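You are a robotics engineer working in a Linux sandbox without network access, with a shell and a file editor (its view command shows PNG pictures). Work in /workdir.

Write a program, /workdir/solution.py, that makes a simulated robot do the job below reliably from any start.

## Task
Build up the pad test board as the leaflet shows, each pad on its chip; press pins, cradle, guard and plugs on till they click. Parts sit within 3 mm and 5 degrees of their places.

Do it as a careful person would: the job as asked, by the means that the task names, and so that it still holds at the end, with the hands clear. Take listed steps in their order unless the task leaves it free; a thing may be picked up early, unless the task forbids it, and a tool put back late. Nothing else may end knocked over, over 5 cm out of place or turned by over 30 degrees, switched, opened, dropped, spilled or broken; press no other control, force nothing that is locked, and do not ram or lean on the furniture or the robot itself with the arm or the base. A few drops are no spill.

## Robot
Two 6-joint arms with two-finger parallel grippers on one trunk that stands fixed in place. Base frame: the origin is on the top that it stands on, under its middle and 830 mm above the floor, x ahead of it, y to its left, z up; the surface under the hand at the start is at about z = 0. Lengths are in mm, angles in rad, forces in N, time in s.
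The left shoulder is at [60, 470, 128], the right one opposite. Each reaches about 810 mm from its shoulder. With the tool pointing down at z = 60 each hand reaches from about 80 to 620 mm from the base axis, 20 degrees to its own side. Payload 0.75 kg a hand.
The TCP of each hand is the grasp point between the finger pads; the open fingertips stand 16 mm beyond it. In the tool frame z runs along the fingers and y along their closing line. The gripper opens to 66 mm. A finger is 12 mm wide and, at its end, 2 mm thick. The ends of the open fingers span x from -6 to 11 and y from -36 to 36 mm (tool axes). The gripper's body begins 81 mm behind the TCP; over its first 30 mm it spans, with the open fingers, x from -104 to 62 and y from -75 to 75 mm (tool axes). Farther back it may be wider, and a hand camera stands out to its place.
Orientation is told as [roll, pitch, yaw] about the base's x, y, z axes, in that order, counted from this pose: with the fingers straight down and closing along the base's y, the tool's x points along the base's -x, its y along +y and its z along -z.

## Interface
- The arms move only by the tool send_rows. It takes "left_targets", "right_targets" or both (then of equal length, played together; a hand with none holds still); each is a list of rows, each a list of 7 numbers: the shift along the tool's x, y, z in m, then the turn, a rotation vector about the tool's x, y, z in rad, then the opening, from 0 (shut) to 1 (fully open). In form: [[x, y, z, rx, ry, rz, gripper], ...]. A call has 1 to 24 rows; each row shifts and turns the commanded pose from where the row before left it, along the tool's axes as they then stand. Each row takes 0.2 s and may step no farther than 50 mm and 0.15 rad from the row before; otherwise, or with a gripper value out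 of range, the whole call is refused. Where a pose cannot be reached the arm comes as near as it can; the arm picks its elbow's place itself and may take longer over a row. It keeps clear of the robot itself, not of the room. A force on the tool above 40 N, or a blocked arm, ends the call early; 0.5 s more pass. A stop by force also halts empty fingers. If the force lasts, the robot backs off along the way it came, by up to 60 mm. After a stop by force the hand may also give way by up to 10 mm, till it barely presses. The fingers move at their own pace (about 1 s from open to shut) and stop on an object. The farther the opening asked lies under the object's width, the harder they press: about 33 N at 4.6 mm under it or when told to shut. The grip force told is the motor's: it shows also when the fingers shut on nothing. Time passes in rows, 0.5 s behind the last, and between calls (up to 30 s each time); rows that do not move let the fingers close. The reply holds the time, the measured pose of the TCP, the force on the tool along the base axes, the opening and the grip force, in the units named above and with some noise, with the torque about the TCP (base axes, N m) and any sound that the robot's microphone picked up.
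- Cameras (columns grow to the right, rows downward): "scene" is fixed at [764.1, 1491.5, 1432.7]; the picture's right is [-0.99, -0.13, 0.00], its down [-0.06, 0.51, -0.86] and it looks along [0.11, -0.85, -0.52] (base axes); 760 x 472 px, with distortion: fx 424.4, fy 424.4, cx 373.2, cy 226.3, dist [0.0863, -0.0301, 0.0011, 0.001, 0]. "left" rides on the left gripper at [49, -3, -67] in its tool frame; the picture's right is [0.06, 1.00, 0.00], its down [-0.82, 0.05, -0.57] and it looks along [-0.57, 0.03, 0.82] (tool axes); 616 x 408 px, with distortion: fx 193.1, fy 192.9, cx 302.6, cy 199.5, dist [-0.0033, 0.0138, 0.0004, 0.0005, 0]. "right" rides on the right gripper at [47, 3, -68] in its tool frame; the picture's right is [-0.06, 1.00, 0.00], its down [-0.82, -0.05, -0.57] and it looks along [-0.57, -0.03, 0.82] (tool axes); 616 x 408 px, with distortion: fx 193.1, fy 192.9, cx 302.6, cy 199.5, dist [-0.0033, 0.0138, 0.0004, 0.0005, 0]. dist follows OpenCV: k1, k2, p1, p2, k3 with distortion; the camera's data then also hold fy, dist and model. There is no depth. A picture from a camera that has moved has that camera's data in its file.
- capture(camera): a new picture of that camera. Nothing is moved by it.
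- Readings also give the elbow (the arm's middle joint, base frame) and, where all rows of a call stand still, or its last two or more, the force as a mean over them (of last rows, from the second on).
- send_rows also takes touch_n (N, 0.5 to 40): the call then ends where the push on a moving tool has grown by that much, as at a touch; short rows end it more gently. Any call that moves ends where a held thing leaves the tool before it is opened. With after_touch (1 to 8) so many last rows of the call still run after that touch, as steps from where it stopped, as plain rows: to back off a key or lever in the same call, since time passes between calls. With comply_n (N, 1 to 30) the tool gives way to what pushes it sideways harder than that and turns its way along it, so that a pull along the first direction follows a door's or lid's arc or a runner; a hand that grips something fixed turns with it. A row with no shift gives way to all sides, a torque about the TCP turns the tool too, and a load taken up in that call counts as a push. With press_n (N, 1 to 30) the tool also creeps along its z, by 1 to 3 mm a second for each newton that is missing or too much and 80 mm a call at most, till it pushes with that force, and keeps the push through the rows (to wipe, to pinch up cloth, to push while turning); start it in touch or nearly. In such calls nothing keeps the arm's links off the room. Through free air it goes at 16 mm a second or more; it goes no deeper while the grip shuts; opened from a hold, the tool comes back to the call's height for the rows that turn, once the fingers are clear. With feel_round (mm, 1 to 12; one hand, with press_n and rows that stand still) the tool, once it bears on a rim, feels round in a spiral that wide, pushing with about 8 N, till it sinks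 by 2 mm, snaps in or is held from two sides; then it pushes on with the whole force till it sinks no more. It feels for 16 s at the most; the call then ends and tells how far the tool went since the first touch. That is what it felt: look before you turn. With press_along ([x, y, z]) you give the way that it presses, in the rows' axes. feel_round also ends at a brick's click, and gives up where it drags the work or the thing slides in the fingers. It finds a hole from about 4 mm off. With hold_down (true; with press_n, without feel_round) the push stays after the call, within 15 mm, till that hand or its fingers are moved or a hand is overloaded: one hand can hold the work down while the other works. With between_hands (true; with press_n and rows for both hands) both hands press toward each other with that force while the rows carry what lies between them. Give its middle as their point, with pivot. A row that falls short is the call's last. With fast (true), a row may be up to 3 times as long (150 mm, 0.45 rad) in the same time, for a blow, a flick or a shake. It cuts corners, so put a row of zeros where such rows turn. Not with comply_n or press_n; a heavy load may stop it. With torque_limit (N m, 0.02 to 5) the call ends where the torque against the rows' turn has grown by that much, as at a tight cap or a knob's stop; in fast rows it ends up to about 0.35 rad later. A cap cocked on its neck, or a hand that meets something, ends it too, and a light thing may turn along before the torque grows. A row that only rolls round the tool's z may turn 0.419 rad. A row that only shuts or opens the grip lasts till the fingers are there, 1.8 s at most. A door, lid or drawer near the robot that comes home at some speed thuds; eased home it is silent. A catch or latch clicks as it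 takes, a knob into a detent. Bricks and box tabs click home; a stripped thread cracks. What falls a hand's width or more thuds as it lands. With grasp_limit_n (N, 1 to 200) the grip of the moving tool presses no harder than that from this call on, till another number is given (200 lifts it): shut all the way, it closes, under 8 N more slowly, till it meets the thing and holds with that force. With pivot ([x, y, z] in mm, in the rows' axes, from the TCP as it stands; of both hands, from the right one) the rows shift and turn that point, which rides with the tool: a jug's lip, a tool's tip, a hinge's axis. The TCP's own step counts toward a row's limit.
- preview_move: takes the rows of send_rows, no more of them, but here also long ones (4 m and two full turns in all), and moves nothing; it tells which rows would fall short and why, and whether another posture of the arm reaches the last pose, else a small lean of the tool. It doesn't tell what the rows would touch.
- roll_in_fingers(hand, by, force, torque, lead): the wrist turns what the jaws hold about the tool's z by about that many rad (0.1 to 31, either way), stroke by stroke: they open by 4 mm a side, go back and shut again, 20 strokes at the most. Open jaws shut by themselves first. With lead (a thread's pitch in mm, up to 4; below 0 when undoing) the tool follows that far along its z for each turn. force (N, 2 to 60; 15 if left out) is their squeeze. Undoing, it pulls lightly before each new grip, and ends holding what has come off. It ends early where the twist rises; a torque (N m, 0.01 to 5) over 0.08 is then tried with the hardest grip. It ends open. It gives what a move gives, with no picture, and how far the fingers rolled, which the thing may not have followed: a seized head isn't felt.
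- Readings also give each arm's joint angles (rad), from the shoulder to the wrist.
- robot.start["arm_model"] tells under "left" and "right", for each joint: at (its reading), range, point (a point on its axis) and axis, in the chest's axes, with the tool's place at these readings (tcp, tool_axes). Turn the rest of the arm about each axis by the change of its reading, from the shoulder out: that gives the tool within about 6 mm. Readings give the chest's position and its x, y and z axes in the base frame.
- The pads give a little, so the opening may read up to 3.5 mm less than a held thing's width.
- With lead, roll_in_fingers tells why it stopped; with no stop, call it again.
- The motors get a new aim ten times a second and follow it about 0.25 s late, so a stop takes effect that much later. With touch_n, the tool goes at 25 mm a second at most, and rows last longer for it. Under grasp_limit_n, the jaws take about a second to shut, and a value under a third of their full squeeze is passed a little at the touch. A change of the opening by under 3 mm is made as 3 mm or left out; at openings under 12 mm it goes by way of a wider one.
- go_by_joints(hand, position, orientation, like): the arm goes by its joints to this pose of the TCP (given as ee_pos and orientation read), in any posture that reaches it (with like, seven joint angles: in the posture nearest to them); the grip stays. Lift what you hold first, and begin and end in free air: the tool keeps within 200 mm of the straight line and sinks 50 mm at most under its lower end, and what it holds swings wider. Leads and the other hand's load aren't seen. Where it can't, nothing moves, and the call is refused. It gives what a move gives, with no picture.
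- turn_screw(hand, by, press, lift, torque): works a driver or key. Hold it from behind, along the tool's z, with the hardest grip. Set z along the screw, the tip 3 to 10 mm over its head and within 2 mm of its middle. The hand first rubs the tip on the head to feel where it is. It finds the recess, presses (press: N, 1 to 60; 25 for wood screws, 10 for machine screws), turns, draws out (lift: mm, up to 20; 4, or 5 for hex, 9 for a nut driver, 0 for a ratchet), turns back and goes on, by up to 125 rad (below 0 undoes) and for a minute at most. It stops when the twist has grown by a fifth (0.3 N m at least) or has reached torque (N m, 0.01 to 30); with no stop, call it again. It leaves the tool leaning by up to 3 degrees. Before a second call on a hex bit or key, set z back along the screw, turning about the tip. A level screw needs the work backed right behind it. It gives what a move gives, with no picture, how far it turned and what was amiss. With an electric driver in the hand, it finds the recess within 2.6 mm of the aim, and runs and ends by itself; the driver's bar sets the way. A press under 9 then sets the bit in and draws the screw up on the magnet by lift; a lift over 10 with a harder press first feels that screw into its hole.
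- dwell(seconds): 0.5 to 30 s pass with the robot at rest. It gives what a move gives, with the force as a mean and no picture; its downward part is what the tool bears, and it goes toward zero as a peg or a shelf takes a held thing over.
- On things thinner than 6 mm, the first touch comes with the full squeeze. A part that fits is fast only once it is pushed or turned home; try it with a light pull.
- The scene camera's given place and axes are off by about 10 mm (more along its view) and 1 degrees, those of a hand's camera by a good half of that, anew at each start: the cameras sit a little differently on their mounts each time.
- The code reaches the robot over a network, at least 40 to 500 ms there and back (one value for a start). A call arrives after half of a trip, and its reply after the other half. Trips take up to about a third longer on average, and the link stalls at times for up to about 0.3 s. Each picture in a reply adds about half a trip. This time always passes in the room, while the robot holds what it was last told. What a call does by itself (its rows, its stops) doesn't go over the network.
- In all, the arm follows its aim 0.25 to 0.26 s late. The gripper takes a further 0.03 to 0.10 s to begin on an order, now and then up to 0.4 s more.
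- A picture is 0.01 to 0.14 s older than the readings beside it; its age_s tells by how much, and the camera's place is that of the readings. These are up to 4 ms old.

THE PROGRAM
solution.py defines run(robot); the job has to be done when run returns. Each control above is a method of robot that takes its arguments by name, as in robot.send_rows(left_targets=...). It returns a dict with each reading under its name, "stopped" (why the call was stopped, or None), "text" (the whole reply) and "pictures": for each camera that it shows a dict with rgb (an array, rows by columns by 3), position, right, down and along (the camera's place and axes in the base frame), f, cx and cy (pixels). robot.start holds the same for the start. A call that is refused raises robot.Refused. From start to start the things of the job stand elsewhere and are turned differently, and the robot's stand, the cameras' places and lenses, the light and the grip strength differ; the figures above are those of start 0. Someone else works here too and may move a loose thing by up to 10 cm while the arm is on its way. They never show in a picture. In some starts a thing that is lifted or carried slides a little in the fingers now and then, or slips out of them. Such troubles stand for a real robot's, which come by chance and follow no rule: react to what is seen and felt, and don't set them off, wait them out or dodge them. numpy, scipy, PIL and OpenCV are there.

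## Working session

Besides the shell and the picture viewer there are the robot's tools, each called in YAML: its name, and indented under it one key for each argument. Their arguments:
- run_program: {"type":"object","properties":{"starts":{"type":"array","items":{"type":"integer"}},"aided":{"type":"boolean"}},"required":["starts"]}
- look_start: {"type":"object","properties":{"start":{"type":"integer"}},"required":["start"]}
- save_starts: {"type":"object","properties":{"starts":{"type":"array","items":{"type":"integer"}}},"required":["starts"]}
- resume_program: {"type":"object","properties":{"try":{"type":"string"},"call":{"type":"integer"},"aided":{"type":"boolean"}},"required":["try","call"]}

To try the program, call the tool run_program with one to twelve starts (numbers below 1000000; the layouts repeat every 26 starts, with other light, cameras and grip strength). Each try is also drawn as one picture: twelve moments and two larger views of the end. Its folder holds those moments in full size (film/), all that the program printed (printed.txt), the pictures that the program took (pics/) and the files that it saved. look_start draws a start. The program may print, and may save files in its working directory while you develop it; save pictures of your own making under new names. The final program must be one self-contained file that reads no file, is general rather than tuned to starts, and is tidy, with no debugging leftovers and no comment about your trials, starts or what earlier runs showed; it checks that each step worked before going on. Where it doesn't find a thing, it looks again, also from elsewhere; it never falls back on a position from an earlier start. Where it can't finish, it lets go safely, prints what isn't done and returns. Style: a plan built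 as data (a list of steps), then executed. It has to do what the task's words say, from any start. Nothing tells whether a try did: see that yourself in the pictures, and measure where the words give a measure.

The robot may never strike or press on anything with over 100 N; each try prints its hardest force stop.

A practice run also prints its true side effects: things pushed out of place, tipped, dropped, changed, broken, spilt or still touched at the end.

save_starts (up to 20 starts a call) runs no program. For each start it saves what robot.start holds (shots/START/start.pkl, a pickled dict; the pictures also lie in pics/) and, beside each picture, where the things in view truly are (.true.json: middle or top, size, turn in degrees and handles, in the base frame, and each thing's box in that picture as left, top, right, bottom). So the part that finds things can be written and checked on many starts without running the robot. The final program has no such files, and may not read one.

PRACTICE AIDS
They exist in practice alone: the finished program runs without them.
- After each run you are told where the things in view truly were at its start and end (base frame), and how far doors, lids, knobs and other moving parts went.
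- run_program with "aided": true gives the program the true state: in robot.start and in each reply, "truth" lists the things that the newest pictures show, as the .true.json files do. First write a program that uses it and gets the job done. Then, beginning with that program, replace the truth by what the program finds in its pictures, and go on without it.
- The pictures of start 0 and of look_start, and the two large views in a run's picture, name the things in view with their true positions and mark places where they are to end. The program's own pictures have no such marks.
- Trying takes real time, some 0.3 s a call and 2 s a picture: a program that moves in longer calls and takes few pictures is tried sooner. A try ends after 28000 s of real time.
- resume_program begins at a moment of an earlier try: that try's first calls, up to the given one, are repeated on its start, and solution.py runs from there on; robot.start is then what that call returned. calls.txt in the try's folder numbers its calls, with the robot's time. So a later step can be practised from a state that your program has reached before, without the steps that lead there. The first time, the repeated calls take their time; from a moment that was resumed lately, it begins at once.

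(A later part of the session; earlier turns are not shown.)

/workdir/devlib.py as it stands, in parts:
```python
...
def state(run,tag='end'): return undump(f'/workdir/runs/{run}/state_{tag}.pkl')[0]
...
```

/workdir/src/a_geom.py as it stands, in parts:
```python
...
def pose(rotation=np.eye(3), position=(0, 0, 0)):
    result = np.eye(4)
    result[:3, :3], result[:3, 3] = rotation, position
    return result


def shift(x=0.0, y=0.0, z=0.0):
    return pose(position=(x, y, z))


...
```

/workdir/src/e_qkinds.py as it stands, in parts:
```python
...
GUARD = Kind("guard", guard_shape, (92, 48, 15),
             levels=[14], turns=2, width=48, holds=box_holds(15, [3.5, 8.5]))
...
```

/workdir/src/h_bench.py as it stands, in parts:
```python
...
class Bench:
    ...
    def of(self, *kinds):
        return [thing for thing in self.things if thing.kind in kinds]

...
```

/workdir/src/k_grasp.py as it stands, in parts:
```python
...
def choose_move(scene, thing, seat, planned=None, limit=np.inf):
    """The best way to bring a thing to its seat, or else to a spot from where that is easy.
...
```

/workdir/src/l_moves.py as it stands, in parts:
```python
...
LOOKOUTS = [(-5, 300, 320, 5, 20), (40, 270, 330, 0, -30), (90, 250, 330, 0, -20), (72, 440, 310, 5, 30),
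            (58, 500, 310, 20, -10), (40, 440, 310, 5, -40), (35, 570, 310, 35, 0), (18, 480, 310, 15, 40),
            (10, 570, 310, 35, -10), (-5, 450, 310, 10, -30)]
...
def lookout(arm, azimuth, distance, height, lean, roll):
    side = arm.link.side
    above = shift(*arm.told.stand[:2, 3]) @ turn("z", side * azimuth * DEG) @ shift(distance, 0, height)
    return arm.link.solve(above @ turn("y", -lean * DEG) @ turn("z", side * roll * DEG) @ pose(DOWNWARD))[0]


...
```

```bash
cd /workdir && cat src/k_grasp.py src/h_bench.py
```

```text
# ---------------------------------------------------------------- choosing grasps

Move = namedtuple("Move", "cost arm hold opening pick goal")
Push = namedtuple("Push", "cost arm pick way goal")
Picks = namedtuple("Picks", "costs postures openings holds")
HOPELESS, DETOUR = 100.0, 3.0


def upright(kind, where):
    """The same pose, with a lying rod rolled so that its y axis is level."""
    return along(where[:3, 3], where[:3, 2]) if is_lying(kind, where) else where


def symmetries(kind, where):
    """The poses in which a thing is the same to a hand whose fingers close level."""
    return upright(kind, where) @ (kind.turns[::36] if is_lying(kind, where) else kind.turns)


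def tool_costs(bench, arm, tools, openings, but, slack=2, near=None):
    """The costs and joint angles of coming down to tool poses; beyond HOPELESS, they tell how far from possible.

    slack is how far the hand may seem to cut into things; near is a posture to stay close to."""
    q, reach = arm.link.solve(tools)
    inside = np.minimum(q - LOWEST, HIGHEST - q)
    inside[:, 3:] = np.minimum(inside, HIGHEST - np.abs(arm.link.solve(shift(z=40) @ tools)[0]))[:, 3:]
    cost = (np.square(ramp(inside, 0.3, 0)).sum(1) + ramp(reach, 560, REACH)
            + 0.1 * np.square(q[:, 3]) + 0.02 * np.square(q[:, 5]) + (1 + tools[:, 2, 2]))
    cost += 0 if near is None else 2 * ramp(np.abs(q - near).max(1), 0.2, 0.6)
    cost += sum(2 * ramp(np.abs(q - failure).max(1), 0.25, 0.1) for failure in arm.failures)
    excess = np.max([(reach - REACH) / 3, -50 * inside.min(1), 50 * (tools[:, 2, 2] + 0.55 - 0.05 * slack)], 0)
    reached = excess < 0
    if reached.any():
        wary = bench.wariness(np.median(tools[reached] @ np.r_[FINGERTIP, 1], 0)[:3])
        room = np.minimum(*(bench.room(arm, each, np.broadcast_to(openings, len(q))[reached], but, wary) for each in (
            q[reached], at_height(arm.link, q[reached], tools[reached, 2, 3] + 20))))
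        room[:, 0] += 2.5
        cost[reached] += 18 * np.square(ramp(room, 3, -6)).sum(1)
        excess[reached] = -slack - room.min(1)
    return np.where(excess > 0, HOPELESS + excess, cost), q


def hold_costs(bench, arm, kind, where, holds, opening, but, slack=2, near=None):
    """For each hold of a thing at this pose: the best way for the hand to be there with that opening."""
    tools = symmetries(kind, where) @ np.array(holds)[:, None]
    costs, q = tool_costs(bench, arm, tools.reshape(-1, 4, 4), opening, but, slack, near)
    costs = np.where(costs < HOPELESS, costs, np.inf).reshape(tools.shape[:2])
    best = np.arange(len(costs)), costs.argmin(1)
    return Picks(costs[best], q.reshape(*costs.shape, 6)[best], np.full(len(holds), opening), np.array(holds))


def square_picks(bench, arm, thing, where, near=None):
    """For each of a part's holds the best way to take it, with less room beside the fingers where need be."""
    kind, options = thing.kind, []
    holds, tight = np.array([hold.pose for hold in kind.holds]), 1 if kind.round else 2
    for left, right, cost in ((6, 6, 0), (3, 3, 0.6), (tight, 6, 1.1), (6, tight, 1.1)):
        if not options or min(option.costs.min() for option in options) > cost + 0.8:
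            opening = min(kind.width + left + right, OPEN)
            picks = hold_costs(bench, arm, kind, where, holds @ shift(y=(right - left) / 2), opening, [thing], near=near)
            options.append(Picks(picks.costs + cost + [hold.cost for hold in kind.holds], *picks[1:3], holds))
    best = np.argmin([option.costs for option in options], 0), np.arange(len(holds))
    return Picks(*(np.array(column)[best] for column in zip(*options)))


def straddle(kind, where, tools, margins):
    """Tool poses, moved along their closing lines, and openings that leave these two margins beside a part."""
    rim = apply(where, kind.shape.edges(apply(inverse(where), 5000 * UP))[0])
    rim = np.vstack([rim[rim[:, 2] > rim[:, 2].min() + depth - 1] - depth * UP for depth in (0, 6, 12)])
    x, y, z = np.moveaxis((rim - tools[:, None, :3, 3]) @ tools[:, :3, :3] - FINGERTIP, -1, 0)
    passed = (z < 1) & (x > 0.36 * z - 7) & (x < 7 - 0.2 * z)
    low, high = np.where(passed, y, 99).min(1) - margins[:, 0], np.where(passed, y, -99).max(1) + margins[:, 1]
    tools[:, :3, 3] += tools[:, :3, 1] * (low + high)[:, None] / 2
    return tools, high - low


def askew_picks(bench, arm, thing, where, near=None):
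    """Ways to take a part that lies too far off or too near a wall: the hand comes turned, rolled or off the
    middle, and the part turns into the fingers as they shut."""
    kind, rng = thing.kind, np.random.default_rng(0)
    places, square = symmetries(kind, where), np.array([hold.pose for hold in kind.holds])
    # Each way is a shift along the part, one along the fingers, a turn, a roll and the margins beside the part.
    low, high, usual, scale = np.transpose(
        [(-17, 5, 0, 8), (-1.5, 1, 0, 1), (-0.8, 0.8, 0, 0.26), (-0.55, 0.55, 0, 0.2)] + 2 * [(0, 6, 6, 4)]
        if kind.round else
        [(10 - kind.size[0] / 2, kind.size[0] / 2 - 10, 0, 20), (-2, 3, 0, 2), (-0.6, 0.6, 0, 0.2), (-0.18, 0.18, 0, 0.08)]
        + 2 * [(2, 6, 6, 3)])
    ways, seeds = np.tile(usual, (1600, 1)), rng.integers((len(places), len(square)), size=(1600, 2))
    for share in (0.3, 0.15, 0.08, 0.04):
        if len(ways) < 100:
            ways, seeds = np.tile(ways, (12, 1)), np.tile(seeds, (12, 1))
        ways[40:] = np.clip(ways[40:] + rng.normal(size=ways[40:].shape) * share * (high - low), low, high)
        holds = square[seeds[:, 1]]
        holds[:, 2 * kind.round, 3] += ways[:, 0]
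        holds[:, :3, 3] += holds[:, :3, 2] * ways[:, 1:2]
        tools = places[seeds[:, 0]] @ holds
        skew = (Rotation.from_rotvec(ways[:, 2:3] * UP)
                * Rotation.from_rotvec(ways[:, 3:4] * np.cross(tools[:, :3, 1], UP))).as_matrix()
        lever = tools[:, :3, :3] @ (FINGERTIP - 3.5 * UP)
        tools[:, :3, 3] += lever - np.einsum("nij,nj->ni", skew, lever)
        tools[:, :3, :3] = skew @ tools[:, :3, :3]
        tools, openings = straddle(kind, where, tools, ways[:, 4:])
        costs, q = tool_costs(bench, arm, tools, np.clip(openings, 0, OPEN), [thing], near=near)
        misfit = np.abs(openings - OPEN / 2 - 4) - OPEN / 2 + 4
        costs = np.where(misfit > 0, np.maximum(costs, HOPELESS) + misfit, costs)
        costs += np.square((ways - usual) / scale).sum(1) * np.where(costs < HOPELESS, 1, 0.1)
        best = np.argsort(costs)[:40]
        ways, seeds = ways[best], seeds[best]
    best = best[np.unique(seeds, axis=0, return_index=True)[1]]
    return Picks(np.where(costs < HOPELESS, costs, np.inf)[best], q[best], openings[best], holds[best])


def place_costs(bench, arm, thing, where, holds, wanted):
    costs = np.full(len(holds), np.inf)
    if np.any(wanted):
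        costs[wanted] = hold_costs(bench, arm, thing.kind, where, holds[wanted], thing.kind.width + 6, [thing]).costs
    return costs


def cheapest(arm, picks, further, goal):
    total = picks.costs + further
    k = total.argmin()
    return Move(total[k], arm, picks.holds[k], picks.openings[k], picks.postures[k], goal)


def free_spots(scene, thing):
    """Poses in which a thing could lie well clear of all others."""
    kind = thing.kind
    points = np.c_[scene.rng.uniform((60, -420), (760, 420), (4000, 2)), np.zeros(4000)]
    around = points[:, None] + lattice((-1, 1, 3), (-1, 1, 3), (0, 0, 1)) * (max(kind.size) / 2 + 12)
    levels = scene.level(around)
    good = (np.ptp(levels, axis=1) == 0) & (norm(points[:, :2] - scene.board.pose[:2, 3], axis=1) < 330)
    good &= scene.on_top(around).all(1)
    for other in scene.things:
        if other is not thing:
            good &= gaps(other.kind.solids, other.pose, around, np.zeros(9)) > 22
    return [flat(*point[:2], level, scene.rng.uniform(-np.pi, np.pi)) @ kind.rests[0]
            for point, level in zip(points[good], levels[good, 0])]


def pushed(thing, point, way):
    """Where a thing comes to lie when a point of it is pushed along a level way."""
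    where, gyration = thing.pose, norm(thing.kind.size) / 3.8
    for share in np.arange(10) / 10:
        centre = apply(where, thing.kind.middle)
        lever = np.cross(UP, point + share * way - centre) / gyration
        slide = np.linalg.solve(np.eye(3) + np.outer(lever, lever), way / 10)
        where = shift(*centre + slide) @ turn("z", lever @ slide / gyration) @ shift(*-centre) @ where
    return where


def pushing_posture(scene, arm, thing, point, way, near):
    """The cost and joint angles of the best way to set shut fingers before a point that is to be pushed."""
    tools = random_attitudes(scene.rng, 500, (-55, 55), 25)
    tools = tools[tools[:, :3, 2] @ unit(way) > -0.3]
    tools[:, :3, 3] = point - 12 * unit(way) - tools[:, :3, :3] @ FINGERTIP
    tools[:, 2, 3] += np.abs(tools[:, 2, :2]) @ (5, 2)
    costs, q = tool_costs(scene, arm, tools, 0, (), 0, near)
    for share in (0.5, 1):
        further = tool_costs(scene, arm, shift(*share * (way + 9 * unit(way))) @ tools, 0, [thing], 0)[0]
        costs = np.maximum(costs, further)
    return costs.min(), q[costs.argmin()]


def choose_push(scene, thing, arms, near):
    """The push with shut fingers that leaves a part easiest to grasp."""
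    def clearance(where):
        points = apply(where, thing.kind.skin)
        return np.array([(points[:, 2] - scene.level(points)).min()] + [
            gaps(other.kind.solids, other.pose, points[None], 0 * points[:, 0])[0]
            for other in scene.things if other is not thing])

    best, skin = Push(np.inf, arms[0], None, None, None), apply(thing.pose, thing.kind.skin)
    sideways = upright(thing.kind, thing.pose)[:2, 1]
    for quarter, place, length in itertools.product(range(4), (0.08, 0.5, 0.92), (25, 45, 70)):
        frame = flat(0, 0, 0, np.arctan2(sideways[1], sideways[0]) + quarter * np.pi / 2)
        x, y, z = apply(inverse(frame), skin).T
        across = y.min() + place * np.ptp(y)
        point, way = apply(frame, (x[np.abs(y - across) < 7].min(), across, 0)), length * frame[:3, 0]
        point[2] = scene.level(point + np.outer(np.linspace(-0.6, 1, 9), way)).max() + 1.5
        goal = pushed(thing, point, way)
        if (z[np.abs(y - across) < 7].max() < point[2] + 2.5 or goal[:2, 1] @ thing.pose[:2, 1] < 0.5
                or (clearance(goal) < np.minimum(clearance(thing.pose), 2) - 2).any()):
            continue
        centre = apply(goal, thing.kind.middle)
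        venture = 0.1 * norm(centre - thing.centre) * (not scene.on_top(centre))
        for arm in arms:
            cost, q = pushing_posture(scene, arm, thing, point, way, near)
            cost += venture + DETOUR
            if cost < min(best.cost, HOPELESS):
                cost += min(askew_picks(scene, each, thing, goal).costs.min() for each in scene.arms) + DETOUR
                best = min(best, Push(cost, arm, q, way + 9 * unit(way), goal), key=lambda push: push.cost)
    return best


def choose_move(scene, thing, seat, planned=None, limit=np.inf):
    """The best way to bring a thing to its seat, or else to a spot from where that is easy.

    Ways that cost more than limit are of no interest."""
    arms, near = ([planned.arm], planned.pick) if planned else (scene.arms, None)
    picks = {arm: square_picks(scene, arm, thing, thing.pose, near) for arm in arms}
    final = np.array([hold.final for hold in thing.kind.holds])
    seats = {arm: final + place_costs(scene, arm, thing, seat, picks[arms[0]].holds, np.isfinite(final))
             for arm in scene.arms}
    best = min((cheapest(arm, picks[arm], seats[arm], seat) for arm in arms), key=lambda move: move.cost)
    if min(best.cost, limit) > 2 * DETOUR and min(picks[arm].costs.min() for arm in arms) > DETOUR:
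        for arm in arms:
            picks[arm] = Picks(*map(np.concatenate, zip(picks[arm], askew_picks(scene, arm, thing, thing.pose, near))))
    easiest = min(picks[arm].costs.min() for arm in arms)
    spots = [planned.goal] if isinstance(planned, Move) and planned.goal is not seat else []
    for count, spot in enumerate(spots + free_spots(scene, thing) if easiest + 2 * DETOUR < best.cost else []):
        if min(best.cost, limit) < easiest + DETOUR + 0.7 + count / 30:
            break
        onward = min((square_picks(scene, arm, thing, spot).costs + seats[arm]).min() for arm in scene.arms)
        for arm in arms if onward / 2 + DETOUR + easiest < best.cost else []:
            places = place_costs(scene, arm, thing, spot, picks[arm].holds, np.isfinite(picks[arm].costs))
            best = min(best, cheapest(arm, picks[arm], places + onward / 2 + DETOUR, spot), key=lambda move: move.cost)
    wary = scene.wariness(thing.centre)
    if min(best.cost, limit) + 2 * wary > 4 * DETOUR and easiest + wary > 2 * DETOUR:
        push = choose_push(scene, thing, arms, near)
        return push if push.cost < best.cost + wary else best
    return best


# ---------------------------------------------------------------- keeping clear

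REACH = 598.0
LOWEST = np.array([-2.0, -1.6, 0.3, -2.4, 0.25, -2.94])
HIGHEST = np.array([2.0, 1.17, 2.75, 2.4, 2.13, 2.94])


def hand_points():
    """Points on the skin of the shut gripper, in the tool's frame, how each moves with the opening, and the
    room that each needs."""
    parts = [lattice((-30, 32, 4), (-75, 75, 9), (-110, -81, 2)),
             lattice((32, 62, 3), (-13, 13, 3), (-95, -66, 3)),
             lattice((-108, -40, 4), (-25, 25, 3), (-150, -100, 3))]
    levels, sides = (-80, -52, -27, -10, 16.4), [0] * sum(map(len, parts))
    for z in (16.4, 13, 9, 4, -3, -10, -18, -27, -39, -52, -66):
        back, front, thickness = (np.interp(z, levels, values) for values in (
            (-28, -28, -17, -11, -1.4), (32, 32, 21, 13.6, 8.4), (24, 24, 24, 13.7, 2)))
        layer = lattice((back, front, 3 if z > 0 else 5), (0, thickness, 2), (z, z, 1))
        parts += [layer, layer * (1, -1, 1)]
        sides += [0.5] * len(layer) + [-0.5] * len(layer)
    points = np.vstack(parts)
    return points, np.outer(sides, (0, 1, 0)), 0.05 * norm((points - FINGERTIP) * (1, 0, 1), axis=1)


HAND = hand_points()


def arm_balls(link, q):
    """Centres and radii of balls that enclose the arm, up to the gripper's motor."""
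    elbow, wrist, tool, axes = link.chain(q)
    shoulder, tcp, across = link.stand[:3, 3], tool[..., :3, 3], axes[..., 1, :]
    centres = [shoulder + (elbow - shoulder) * share + side * across
               for share in np.linspace(0.4, 1, 9) for side in (-20, 20)]
    centres += [elbow + (wrist - elbow) * share for share in np.linspace(0.08, 1, 12)]
    centres += [wrist + (tcp - wrist) * share for share in (0.18, 0.36)]
    return np.stack(centres, -2), np.r_[[28] * 18, 42, 38, [32] * 8, 42, 45, 48, 45]


def within_reach(q, distance):
    return (distance < REACH) & (q > LOWEST).all(-1) & (q < HIGHEST).all(-1)


def at_height(link, q, height):
    """The same postures with the tool at another height, drawn in where the reach ends."""
    tool = link.forward(q)
    tool[..., 2, 3] = height
    wrist = tool[..., :3, 3] - tool[..., :3, :3] @ (link.hand + link.tip) - link.stand[:3, 3]
    allowed = np.sqrt(np.maximum(REACH ** 2 - wrist[..., 2] ** 2, 1e4))
    tool[..., :2, 3] -= wrist[..., :2] * np.maximum(1 - allowed / norm(wrist[..., :2], axis=-1), 0)[..., None]
    return np.clip(q + wrap(link.solve(tool)[0] - q), np.minimum(q, LOWEST), np.maximum(q, HIGHEST))


def random_attitudes(rng, count, pitches, roll):
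    """Tool poses at the origin that point down, turned anyhow and leaning within these bounds (degrees)."""
    angles = rng.uniform((-180, pitches[0], -roll), (180, pitches[1], roll), (count, 3))
    tools = np.tile(np.eye(4), (count, 1, 1))
    tools[:, :3, :3] = Rotation.from_euler("ZYX", angles, degrees=True).as_matrix() @ DOWNWARD
    return tools


class Thing:
    def __init__(self, kind, where):
        self.kind, self.pose, self.seat, self.girth, self.shows = kind, where, None, 0, True

    @property
    def centre(self):
        return apply(self.pose, self.kind.middle)


def gaps(solids, where, points, margins):
    """For each set of points (n, k, 3): its least distance from the boxes, up to 60 mm."""
    low, high = solids[:, 0].min(0), solids[:, 1].max(0)
    squares = np.square(points - apply(where, (low + high) / 2)).sum(-1)
    rows, columns = np.nonzero(squares < np.square(norm(high - low) / 2 + margins + 60))
    local = apply(inverse(where), points[rows, columns])[:, None]
    outside = np.maximum(solids[:, 0] - local, local - solids[:, 1])
    distance = norm(np.maximum(outside, 0), axis=2) + np.minimum(outside.max(2), 0)
    least = np.full(len(points), 60.0)
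    np.minimum.at(least, rows, distance.min(1) - margins[columns])
    return least


class Bench:
    """All that is known to stand on the bench, the places where grasps have failed, and ways to pass it."""

    def __init__(self, arms, things):
        self.arms, self.things, self.snags = arms, list(things), []

    def of(self, *kinds):
        return [thing for thing in self.things if thing.kind in kinds]

    def other(self, arm):
        return self.arms[arm is self.arms[0]]

    def nearest_arm(self, point):
        return min(self.arms, key=lambda arm: norm(arm.link.stand[:3, 3] - point))

    def on_top(self, points):
        """Which points lie among the things that stand on the top, and so on the top itself."""
        corners = np.vstack([apply(thing.pose, thing.kind.size * lattice((-0.5, 0.5, 2), (-0.5, 0.5, 2), (0, 0, 1)))
                             for thing in self.of(FOOT, BOARD, SINK_TRAY, FAN_TRAY)])
        return Delaunay(corners[:, :2]).find_simplex(points[..., :2]) >= 0

    def level(self, points, margin=0):
        """The height of the ground (bare top, tray or board) under each point."""
        height = np.zeros(points.shape[:-1])
        for thing in self.of(SINK_TRAY, FAN_TRAY, BOARD):
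            over = np.abs(apply(inverse(thing.pose), points)) < thing.kind.size / 2 + margin
            height[over[..., :2].all(-1)] = thing.kind.ground
        return height

    def wariness(self, point):
        """How much wider (mm) things are to be taken around a point, the more grasps have failed there."""
        return min(1.5 * sum(norm(point - snag) < 30 for snag in self.snags), 4)

    def room(self, arm, q, opening, but=(), wary=0):
        """For each posture (rows) the gap to the ground, the robot itself and each thing (columns), all things
        taken as wary mm wider."""
        q = np.atleast_2d(q)
        skin, margins = HAND[0] + HAND[1] * np.broadcast_to(opening, len(q))[:, None, None], HAND[2]
        if arm.load:
            load = np.tile(apply(arm.load.pose, arm.load.kind.skin), (len(q), 1, 1))
            skin, margins = np.hstack([skin, load]), np.r_[margins, np.zeros(load.shape[1])]
        tool = arm.link.forward(q)
        balls, radii = arm_balls(arm.link, q)
        points = np.concatenate([skin @ np.swapaxes(tool[:, :3, :3], 1, 2) + tool[:, None, :3, 3], balls], 1)
        margins = np.r_[margins, radii]
        other = self.other(arm)
        balls, radii = arm_balls(other.link, other.q)
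        balls = np.vstack([balls[::3], other.link.stand[:3, 3] - 50 * UP, apply(other.tool, (0, 0, -70))])
        radii = np.r_[radii[::3] + 35, 110, 110][:, None]
        obstacles = [(np.stack([balls - radii, balls + radii], 1), np.eye(4))]
        obstacles += [(thing.kind.solids, thing.pose) for thing in self.things if thing not in but]
        room = np.transpose([(points[..., 2] - self.level(points, 2 + wary) - margins).min(1)]
                            + [gaps(*obstacle, points, margins + wary) for obstacle in obstacles])
        hand = points[:, :skin.shape[1]] - arm.link.stand[:3, 3] * (1, 1, 0)
        turret = np.maximum(norm(hand[..., :2], axis=2) - np.where(hand[..., 2] < 110, 122, 98), hand[..., 2] - 245)
        room[:, 1] = np.minimum(room[:, 1], turret.min(1))
        return room

    def route(self, arm, goal, but=()):
        """Joint angles to goal that keep a gap above all that lies on the way; None if there are none."""
        link, opening = arm.link, max(arm.opening, arm.width)
        tucked = [np.r_[end[0], -0.3, 1.9, 0, 1.5, end[5]] for end in (arm.q, goal)]
        tall = [False, True] + [thing.kind.size[2] > 100 for thing in self.things if thing not in but]
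        best, spare = None, self.room(arm, [arm.q, goal], opening, but).min(0)
        for corners in ([arm.q, goal], [arm.q, *tucked, goal]):
            legs = []
            for start, end in zip(corners, corners[1:]):
                length = np.abs((end - start) * (550, 550, 450, 250, 250, 170)).max()
                legs.append(np.linspace(start, end, int(length / 20) + 2))
            flat_way = np.vstack(legs)
            ends = link.forward(flat_way[[0, -1]])[:, 2, 3]
            gap = np.where(tall, np.minimum(spare - 1, 6), np.clip(4 * len(flat_way), 8, 35 if arm.load else 45))
            height, tight = np.full(len(flat_way), ends.min()), np.arange(len(flat_way))
            while len(tight) and height.max() < 430:
                postures = at_height(link, flat_way[tight], height[tight])
                lack = (gap - self.room(arm, postures, opening, but)).max(1)
                tight = tight[lack > 0]
                height[tight] += lack[lack > 0] + 4
            if len(tight):
                continue
            height[[0, -1]] = np.maximum(height[[0, -1]], ends)
            index = np.arange(len(height))
            height = (height - 20 * np.maximum(np.abs(index[:, None] - index) - 1, 0)).max(1)
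            rise = np.linspace(ends[0], height[0], int((height[0] - ends[0]) / 20) + 2)[1:-1]
            fall = np.linspace(height[-1], ends[1], int((height[-1] - ends[1]) / 15) + 2)[1:-1]
            way = at_height(link, flat_way[np.r_[0 * rise, index, 0 * fall - 1].astype(int)], np.r_[rise, height, fall])
            if (self.room(arm, way, opening, but) > np.minimum(spare, gap / 2) - 2).all():
                if best is None or height.max() < best[0] - 80:
                    best = height.max(), np.vstack([way, goal])
                if height.max() < ends.max() + 120:
                    break

    def views(self, arm, point, distance, rng, but=(), anyhow=False):
        """Free postures that show the point, over the open fingers or between them, from that distance or more.

        The best come first: those that look from near and, unless anyhow is set, steeply and with little way to go."""
        tools = random_attitudes(rng, 5000, (-50, 25) if anyhow else (-60, 60), 25)
        back, extra = rng.choice([0.12, 0.12, 0.5, 0.9], len(tools)), 140 * rng.random(len(tools)) ** 3
        sights = unit(tools[:, :3, 2] - back[:, None] * tools[:, :3, 0])
        slant, sights = np.arccos(-sights[:, 2]), sights * (distance + extra[:, None])
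        tools[:, :3, 3] = point - sights - tools[:, :3, :3] @ arm.lens[:3, 3]
        q, reach = arm.link.solve(tools)
        costs = extra / distance + 0.25 * back + (np.hypot(slant, 0.3) + 0.1 * np.abs(q - arm.q).max(1)) * (not anyhow)
        good = np.flatnonzero(within_reach(q, reach + 10) & (slant < 1.15))
        good = good[np.argsort(costs[good])[:400]]
        if len(good):
            good = good[self.room(arm, q[good], OPEN).min(1) > 15]
        lines = point - sights[:, None] * np.linspace(0.2, 1, 25)[:, None]
        for thing in self.things:
            if len(good) and thing not in but:
                good = good[gaps(thing.kind.solids, thing.pose, lines[good], np.zeros(25)) > 10]
        return q[good]
```

```bash
cd /workdir && cat > /tmp/t2.py <<'EOF'
import sys,time,resource; sys.path.insert(0,'/workdir')
resource.setrlimit(resource.RLIMIT_AS,(3_400_000_000,)*2)
from devlib import *
sc=state('061_start2637','14')
sc=sc if not isinstance(sc,(tuple,list)) else sc[0]
print('rss',resource.getrusage(resource.RUSAGE_SELF).ru_maxrss/1000)
for a in sc.arms: a.q=lookout(a,*LOOKOUTS[0])
g=sc.of(GUARD); print([ (np.round(t.pose,2)) for t in g])
seat=sc.board.pose@shift(0,12,72.6)
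t=time.time()
try:
    m=choose_move(sc,g[0],seat)
    print(type(m).__name__,m.cost)
except MemoryError:
    import traceback; traceback.print_exc()
print(time.time()-t,'rss',resource.getrusage(resource.RUSAGE_SELF).ru_maxrss/1000)
EOF
python /tmp/t2.py; dmesg 2>/dev/null | tail -5
```

```text
rss 96.912
[array([[  0.59,  -0.79,   0.14, 712.88],
       [  0.81,   0.59,  -0.08, 213.01],
       [ -0.02,   0.16,   0.99,   5.32],
       [  0.  ,   0.  ,   0.  ,   1.  ]])]
Push 11.952795688579911
14.23597002029419 rss 347.944
```

```bash
cd /workdir && cat src/d_shot.py src/n_stock.py; cat smoke.py
```

```text
# ---------------------------------------------------------------- pictures

Fit = namedtuple("Fit", "pose score count information")
FINGER_RIM = np.array([(-18.1, 4.6, -30), (-1.4, 0, 16.4), (8.4, 0, 16.4), (8.4, 2, 16.4),
                       (13.6, 13.7, -10), (21, 24, -27)])


def camera_pose(picture):
    u, _, v = np.linalg.svd(np.array([picture["right"], picture["down"], picture["along"]]).T)
    return pose(u @ v, picture["position"])


class Shot:
    """One picture of a hand camera, with the arm's joint readings and opening at that moment."""

    def __init__(self, picture, arm):
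        self.rgb = np.ascontiguousarray(picture["rgb"])
        self.arm, self.q, self.opening = arm, arm.q, arm.opening
        self.focal = np.array([picture["f"], picture.get("fy", picture["f"])])
        self.centre = np.array([picture["cx"], picture["cy"]])
        self.distortion = np.array(picture.get("dist", np.zeros(5)), float)
        self.smooth = cv2.GaussianBlur(self.rgb.astype(np.float32), (0, 0), 0.6)
        self.blockers = []
        self.refresh()

    def refresh(self):
        """Place the camera and mask the fingers, by what is now known about the arm."""
        self.tool = self.arm.link.forward(self.q)
        self.camera = self.tool @ self.arm.lens
        covered = np.zeros(self.rgb.shape[:2], np.uint8)
        for side in (-1, 1):
            corners = (FINGER_RIM + (0, self.opening / 2, 0)) * (1, side, 1)
            rim = self.pixels(apply(inverse(self.arm.lens), corners))
            rim = np.vstack([rim[0] + 900 * unit(rim[0] - rim[1]), rim, rim[-1] + (900 * side, 0)])
            cv2.fillPoly(covered, [np.rint(np.vstack([rim, (900 * side, 2000)])).astype(np.int32)], 1)
        self.free = cv2.dilate(covered, np.ones((7, 7), np.uint8)) == 0

    def seen_in(self, frame):
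        """The same picture, with its camera's place told in another frame."""
        view = copy.copy(self)
        view.camera, view.blockers = inverse(frame) @ self.camera, []
        return view

    def pixels(self, points):
        """Where points given in the camera's frame show."""
        k1, k2, p1, p2 = self.distortion[:4]
        depth = np.maximum(points[..., 2], 1e-3)
        x, y = np.clip(points[..., 0] / depth, -3, 3), np.clip(points[..., 1] / depth, -3, 3)
        r2 = x * x + y * y
        gain = 1 + k1 * r2 + k2 * r2 * r2
        bent = np.stack([x * gain + 2 * p1 * x * y + p2 * (r2 + 2 * x * x),
                         y * gain + p1 * (r2 + 2 * y * y) + 2 * p2 * x * y], -1)
        return bent * self.focal + self.centre

    def project(self, points):
        return self.pixels(apply(inverse(self.camera), points))

    def rays(self, pixels):
        """The directions, in the camera's frame, in which pixels look."""
        pixels = np.asarray(pixels, float)
        rays = np.concatenate([(pixels - self.centre) / self.focal, pixels[..., :1] * 0 + 1], -1)
        for _ in range(12):
            rays[..., :2] += 0.8 * (pixels - self.pixels(rays)) / self.focal
        return rays

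    def shows(self, pixels, margin=3):
        height, width = self.free.shape
        column, row = np.rint(pixels[..., 0]).astype(int), np.rint(pixels[..., 1]).astype(int)
        inside = (column >= margin) & (column < width - margin)
        inside &= (row >= margin) & (row < height - margin)
        return inside & self.free[np.clip(row, 0, height - 1), np.clip(column, 0, width - 1)]

    @staticmethod
    def sample(image, pixels):
        grid = pixels.astype(np.float32).reshape(-1, pixels.shape[-2], 2)
        values = cv2.remap(image, grid, None, cv2.INTER_LINEAR, borderMode=cv2.BORDER_REPLICATE)
        return values.reshape(pixels.shape[:-1] + image.shape[2:])

    def outline(self, shape, where):
        """The edge points of a part at this pose that the picture can show, and their directions."""
        to_camera = inverse(self.camera) @ where
        points, tangents = shape.outline(inverse(to_camera)[:3, 3])
        seen = self.shows(self.pixels(apply(to_camera, points)))
        for other, place in self.blockers:
            back = inverse(place)
            seen &= ~other.hides(apply(back, self.camera[:3, 3]), apply(back @ where, points), -0.7)
        return points[seen], tangents[seen]

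    def profiles(self, shape, where, steps):
        """For each edge point that shows: its height on the part, how it moves across its edge
        with a twist of the part, and the picture's contrast at each of the steps across."""
        points, tangents = self.outline(shape, where)
        if len(points) < 3:
            return np.zeros(0), np.zeros((0, 6)), np.zeros((0, len(steps)))
        to_camera = inverse(self.camera) @ where
        pixels = self.pixels(apply(to_camera, points))
        moves = np.stack([self.pixels(apply(to_camera, points + 0.01 * axis)) - pixels for axis in np.eye(3)], 1) / 0.01
        along = unit(np.einsum("ni,nij->nj", tangents, moves))
        normals = along[:, ::-1] * (-1, 1)
        slope = np.einsum("nij,nj->ni", moves, normals)
        line = pixels[:, None] + normals[:, None] * (steps[0] - 1.75 + 0.5 * np.arange(len(steps) + 7))[:, None]
        colours = sum(self.sample(self.smooth, line + k * along[:, None]) for k in (-1, 0, 1)) / 3
        grey, change = colours.mean(2), colours[:, 5:-2] - colours[:, 2:-5]
        level = grey.mean(1, keepdims=True) if shape.waist else (grey[:, 3:-4] + grey[:, 4:-3]) / 2
        return points[:, 2], np.c_[slope, np.cross(points, slope)], norm(change, axis=2) / 2.6 / (level + 25)


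def gather(shots, shape, where, reach):
    """The edge profiles of a part in all the pictures, and the steps (pixels) at which they were taken."""
    steps = np.arange(-reach - 0.5, reach + 0.6, 0.5)
    return steps, *map(np.concatenate, zip(*(shot.profiles(shape or shot.only, where, steps) for shot in shots)))


def agreement(shape, heights, marks):
    """The mean of the marks (..., points), taken so that both halves of a waisted shape count."""
    if not (shape and shape.waist):
        return marks.mean(-1)
    halves = np.array([heights < shape.waist, heights >= shape.waist]).T
    return np.sqrt(np.prod((marks @ halves + 0.5) / (halves.sum(0) + 1), -1))


def seek(shots, shape, guess, sigma, rng, reach):
    """The pose, among very many around the guess, at which the shape's edges lie on most contrast."""
    steps, heights, slope, contrast = gather(shots, shape, guess, reach)
    if len(slope) < 8:
        return guess
    marks = np.pad(contrast / (contrast + 0.06), ((0, 0), (1, 1)))
    twists, centre = np.zeros((1, 6)), shape.points.mean(0)
    for share in (0.8, 0.3, 0.12):
        jitter = rng.normal(size=(1200, 6)) * sigma * share
        jitter[:, :3] -= np.cross(jitter[:, 3:], centre)
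        twists = np.vstack([twists, twists[rng.integers(len(twists), size=len(jitter))] + jitter])
        columns = np.clip(2 * (twists @ slope.T - steps[0]) + 1.5, 0, len(steps) + 1).astype(int)
        twists = twists[np.argsort(-agreement(shape, heights, marks[np.arange(len(slope)), columns]))[:25]]
    moved = from_twist(twists[0])
    moved[:3, 3] += centre + np.cross(twists[0, 3:], centre) - moved[:3, :3] @ centre
    return guess @ moved


def fit_shape(shots, shape, guess, sigma, reaches=(6, 4, 2.5, 1.5), start=None):
    """The pose near guess (sigma: how near, as a twist) where the shape's edges meet the pictures'."""
    where, prior = guess if start is None else start, np.eye(6)
    prior[:3, 3:] = np.cross(np.eye(3), shape.points.mean(0)).T if shape else 0
    prior = prior.T @ np.diag(1 / np.square(sigma)) @ prior
    for reach in reaches:
        steps, heights, slope, contrast = gather(shots, shape, where, reach)
        if not len(slope):
            return Fit(where, 0.0, 0, np.zeros((6, 6)))
        before, middle, after = contrast[:, :-2], contrast[:, 1:-1], contrast[:, 2:]
        peaks = middle * (middle >= before) * (middle > after)
        nearness = np.exp(-0.7 * (steps[1:-1] / reach) ** 2)
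        index = np.arange(len(peaks)), (np.minimum(peaks, 0.25) ** 0.7 * nearness).argmax(1)
        bend = np.maximum(2 * middle[index] - before[index] - after[index], 1e-9)
        offset = steps[1:-1][index[1]] + 0.25 * np.clip((after[index] - before[index]) / bend, -1, 1)
        clear = ramp(peaks[index], 0.015, 0.065)
        drift, step = to_twist(inverse(guess) @ where), np.zeros(6)
        for scale in (1.0, 0.6, 0.4, 0.3, 0.3):
            weight = clear / (1 + ((offset - slope @ step) / max(scale * reach, 0.6)) ** 2) ** 2
            information = slope.T @ (slope * weight[:, None])
            step = np.linalg.solve(information + prior, slope.T @ (weight * offset) - prior @ drift)
        where = where @ from_twist(step)
    marks = clear * np.exp(-0.5 * ((offset - slope @ step) / 0.7) ** 2)
    return Fit(where, float(agreement(shape, heights, marks)), len(marks), information)


# ---------------------------------------------------------------- taking stock

# The loose parts, those that are plainest to see first.
STOCK = {SINK: 1, CRADLE: 1, GUARD: 1, FAN: 2, BLUE_PAD: 1, YELLOW_PAD: 1, PINK_PAD: 1,
         RED_PLUG: 1, ORANGE_PLUG: 1, PIN: 4, WHITE_PLUG: 1}
SURE, LIKELY = 0.62, 0.42


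def comb(scene, points, distance):
    """Pictures of many places, each taken by the nearer arm."""
    shots = []
    for arm in scene.arms:
        own = [point for point in points if scene.nearest_arm(point) is arm]
        if own:
            make_way(scene, arm)
        while own:
            point = own.pop(norm(np.array(own) - arm.tool[:3, 3], axis=1).argmin())
            shots += look_at(scene, arm, point, distance)
    return shots


def best_shots(shots, point, count=3):
    """The pictures that show a place from nearest and most steeply."""
    def worth(shot):
        line = shot.camera[:3, 3] - point
        framed = shot.shows(shot.project(point + lattice((-25, 25, 3), (-25, 25, 3), (0, 0, 1)))).mean()
        return framed ** 2 * line[2] ** 2 / norm(line) ** 3.5

    return sorted(shots, key=worth)[-count:]


def look_closely(scene, arm, kind, point):
    make_way(scene, arm)
    shots = look_at(scene, arm, point, 105 + max(kind.size) / 2)
    return shots and shots + look_aside(scene, arm, 25)


def freshest(scene, kind, found):
    """The scored poses, each counting the less the more often its place has been examined in vain."""
    return [(score * 0.7 ** sum(norm(apply(where, kind.middle) - place) < 20 for place in scene.examined), where)
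            for score, where in found]


def note_parts(scene, shots, centres, reach, kinds):
    """Add the missing parts that the pictures show around some places, with a closer look where in doubt."""
    plans = [PlanView(shots, centre[:2] - reach, centre[:2] + reach, 2, scene) for centre in centres]
    for kind in kinds:
        missing = STOCK[kind] - len(scene.of(kind))
        if missing <= 0:
            continue
        hints = [each for plan in plans for each in plan.suggest(kind, scene.things, 16, 20)
                 if kind in scene.handled or scene.level(apply(each[1], kind.head), -6) < BOARD.ground]
        hints = distinct(freshest(scene, kind, hints), [kind.middle], 20, 2 * missing + (8 if kind.round else 2))
        hints += [(0, where) for where in scene.likely_places(kind)]
        found = []
        for _, where in hints:
            point = apply(where, kind.middle)
            if sum(merit > SURE and not scene.taken(kind, place) for merit, place in found) < missing:
                found += freshest(scene, kind, scene.recognise(best_shots(shots, point), kind, point, 6))
                found = distinct(found, [kind.head], 0.8 * kind.width, missing + 4)
        note(kind.name, np.array([merit for merit, _ in found]))  #D
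        checked = []
        for merit, where in found:
            point = apply(where, kind.middle)
            if merit < 0.1 * scene.rigour or scene.taken(kind, where) or sum(each[0] > SURE for each in checked) >= missing:
                continue
            if merit < SURE and (close := look_closely(scene, scene.nearest_arm(point), kind, point)):
                checked += scene.recognise(close, kind, point, 10)[:1]
                scene.examined.append(point)
                note(" closer", point, checked and checked[-1][0])  #D
                checked and keep(close, kind, checked[-1][1])  #D
            else:
                checked.append((merit, where))
            checked = distinct(checked, [kind.head], 0.8 * kind.width, missing + 4)
        for merit, where in checked:
            if merit > LIKELY * scene.rigour and len(scene.of(kind)) < STOCK[kind] and not scene.taken(kind, where):
                scene.things.append(Thing(kind, where))
                check_truth(scene.things[-1])  #D


def take_stock(scene, kinds=tuple(STOCK), reach=270):
    """Go over the trays, the board and the top around them, and note where the parts lie."""
    grounds = scene.of(SINK_TRAY, FAN_TRAY, BOARD)
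    points = [apply(tray.pose, point) for tray in grounds
              for point in lattice((60 - reach, reach - 60, 4), (80 - reach, reach - 80, 4), (10, 10, 1))
              if tray is not scene.board]
    shots = comb(scene, points + [scene.board.centre], 200)
    if scene.overview:
        scene.calibrate(scene.overview + shots, (3,))
        scene.overview = []
    note_parts(scene, shots, [ground.centre for ground in grounds], reach, kinds)


def find_furniture_again(scene):
    """Overlook the bench with the empty hands, after the board or a tray has been moved."""
    shots, trays = [], {tray: tray.pose for tray in scene.of(SINK_TRAY, FAN_TRAY)}
    for arm in scene.arms:
        make_way(scene, arm)
        for q in [] if arm.load else [lookout(arm, *place) for place in LOOKOUTS]:
            if scene.route(arm, q) is not None:
                go(scene, arm, q)
                shots.append(arm.look())
    found = [scene.find_again(shots, thing) for thing in (scene.board, *trays)]
    scene.unsure = not all(found)
    if not found[0]:
        raise Setback("the board isn't to be seen")
    if any(norm(to_twist(inverse(before) @ tray.pose) / spread(8, 3)) > 1 for tray, before in trays.items()):
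        scene.things = [thing for thing in scene.things if not thing.kind.holds or thing in scene.mounted]
        take_stock(scene)


def find(scene, kind):
    """The loose parts of a kind; where none is known, they are looked for, first where the last one was lost."""
    if not scene.loose(kind) and scene.last_seen is not None:
        points = scene.last_seen * (1, 1, 0) + lattice((-65, 65, 2), (-65, 65, 2), (15, 15, 1))
        note_parts(scene, comb(scene, [*points, points.mean(0)], 190), [scene.last_seen], 150, [kind])
    scene.last_seen = None
    if not scene.loose(kind):
        take_stock(scene, [kind], scene.rng.uniform(260, 330))
    if not scene.loose(kind):
        scene.misses, scene.rigour = scene.misses[1:], 0.88 * scene.rigour
        raise Setback(f"no {kind.name} is to be seen")
    return scene.loose(kind)
# offline smoke test: python smoke.py <run>: stock from the run's comb shots, then one mount of some kinds with a fake robot
from devlib import *
import devlib,re,sys
_s=open('p8.py').read(); exec(_s[_s.index('def stock_shots'):_s.index('ZS=')])
run=sys.argv[1]; sc=state(run,'3'); S=stock_shots(run,sc); sc.calibrate(S,(3,))
sc.__dict__={**Scene(sc.arms).__dict__,**sc.__dict__}; sc.assembly=copy.copy(BOARD); KEEP=os.environ.get('KEEP')
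if not KEEP: sc.things=[t for t in sc.things if not t.kind.holds]
class Fake:
    def __init__(s,arm): s.a=arm
def send(self,aims,rest=1,**o):
    for a in aims:
        self.aim=a; e=a-sag(a)-self.q; self.q=self.q+np.sign(e)*np.maximum(np.abs(e)-play(a),0)
    self.opening=self.width if self.width>0 else devlib.W-.6; self.force=np.zeros(3); return True
def look(self):
    s=copy.copy(best_shots(S,apply(self.tool,FINGERTIP)*(1,1,0),1)[0]); return s
Arm.send=send; Arm.look=look
t=time.time(); note_parts(sc,S,[g.centre for g in sc.of(SINK_TRAY,FAN_TRAY,BOARD)],270,tuple(STOCK)); print('stock',time.time()-t,[t.kind.name for t in sc.things])
for k in map(int,sys.argv[2:]):
    st=PLAN[k]; devlib.W=st.details[0].kind.width
    try: st.action(sc,*st.details); print('done',k)
    except Setback as e: print('setback',k,e); [setattr(a,'load',None) for a in sc.arms]
```

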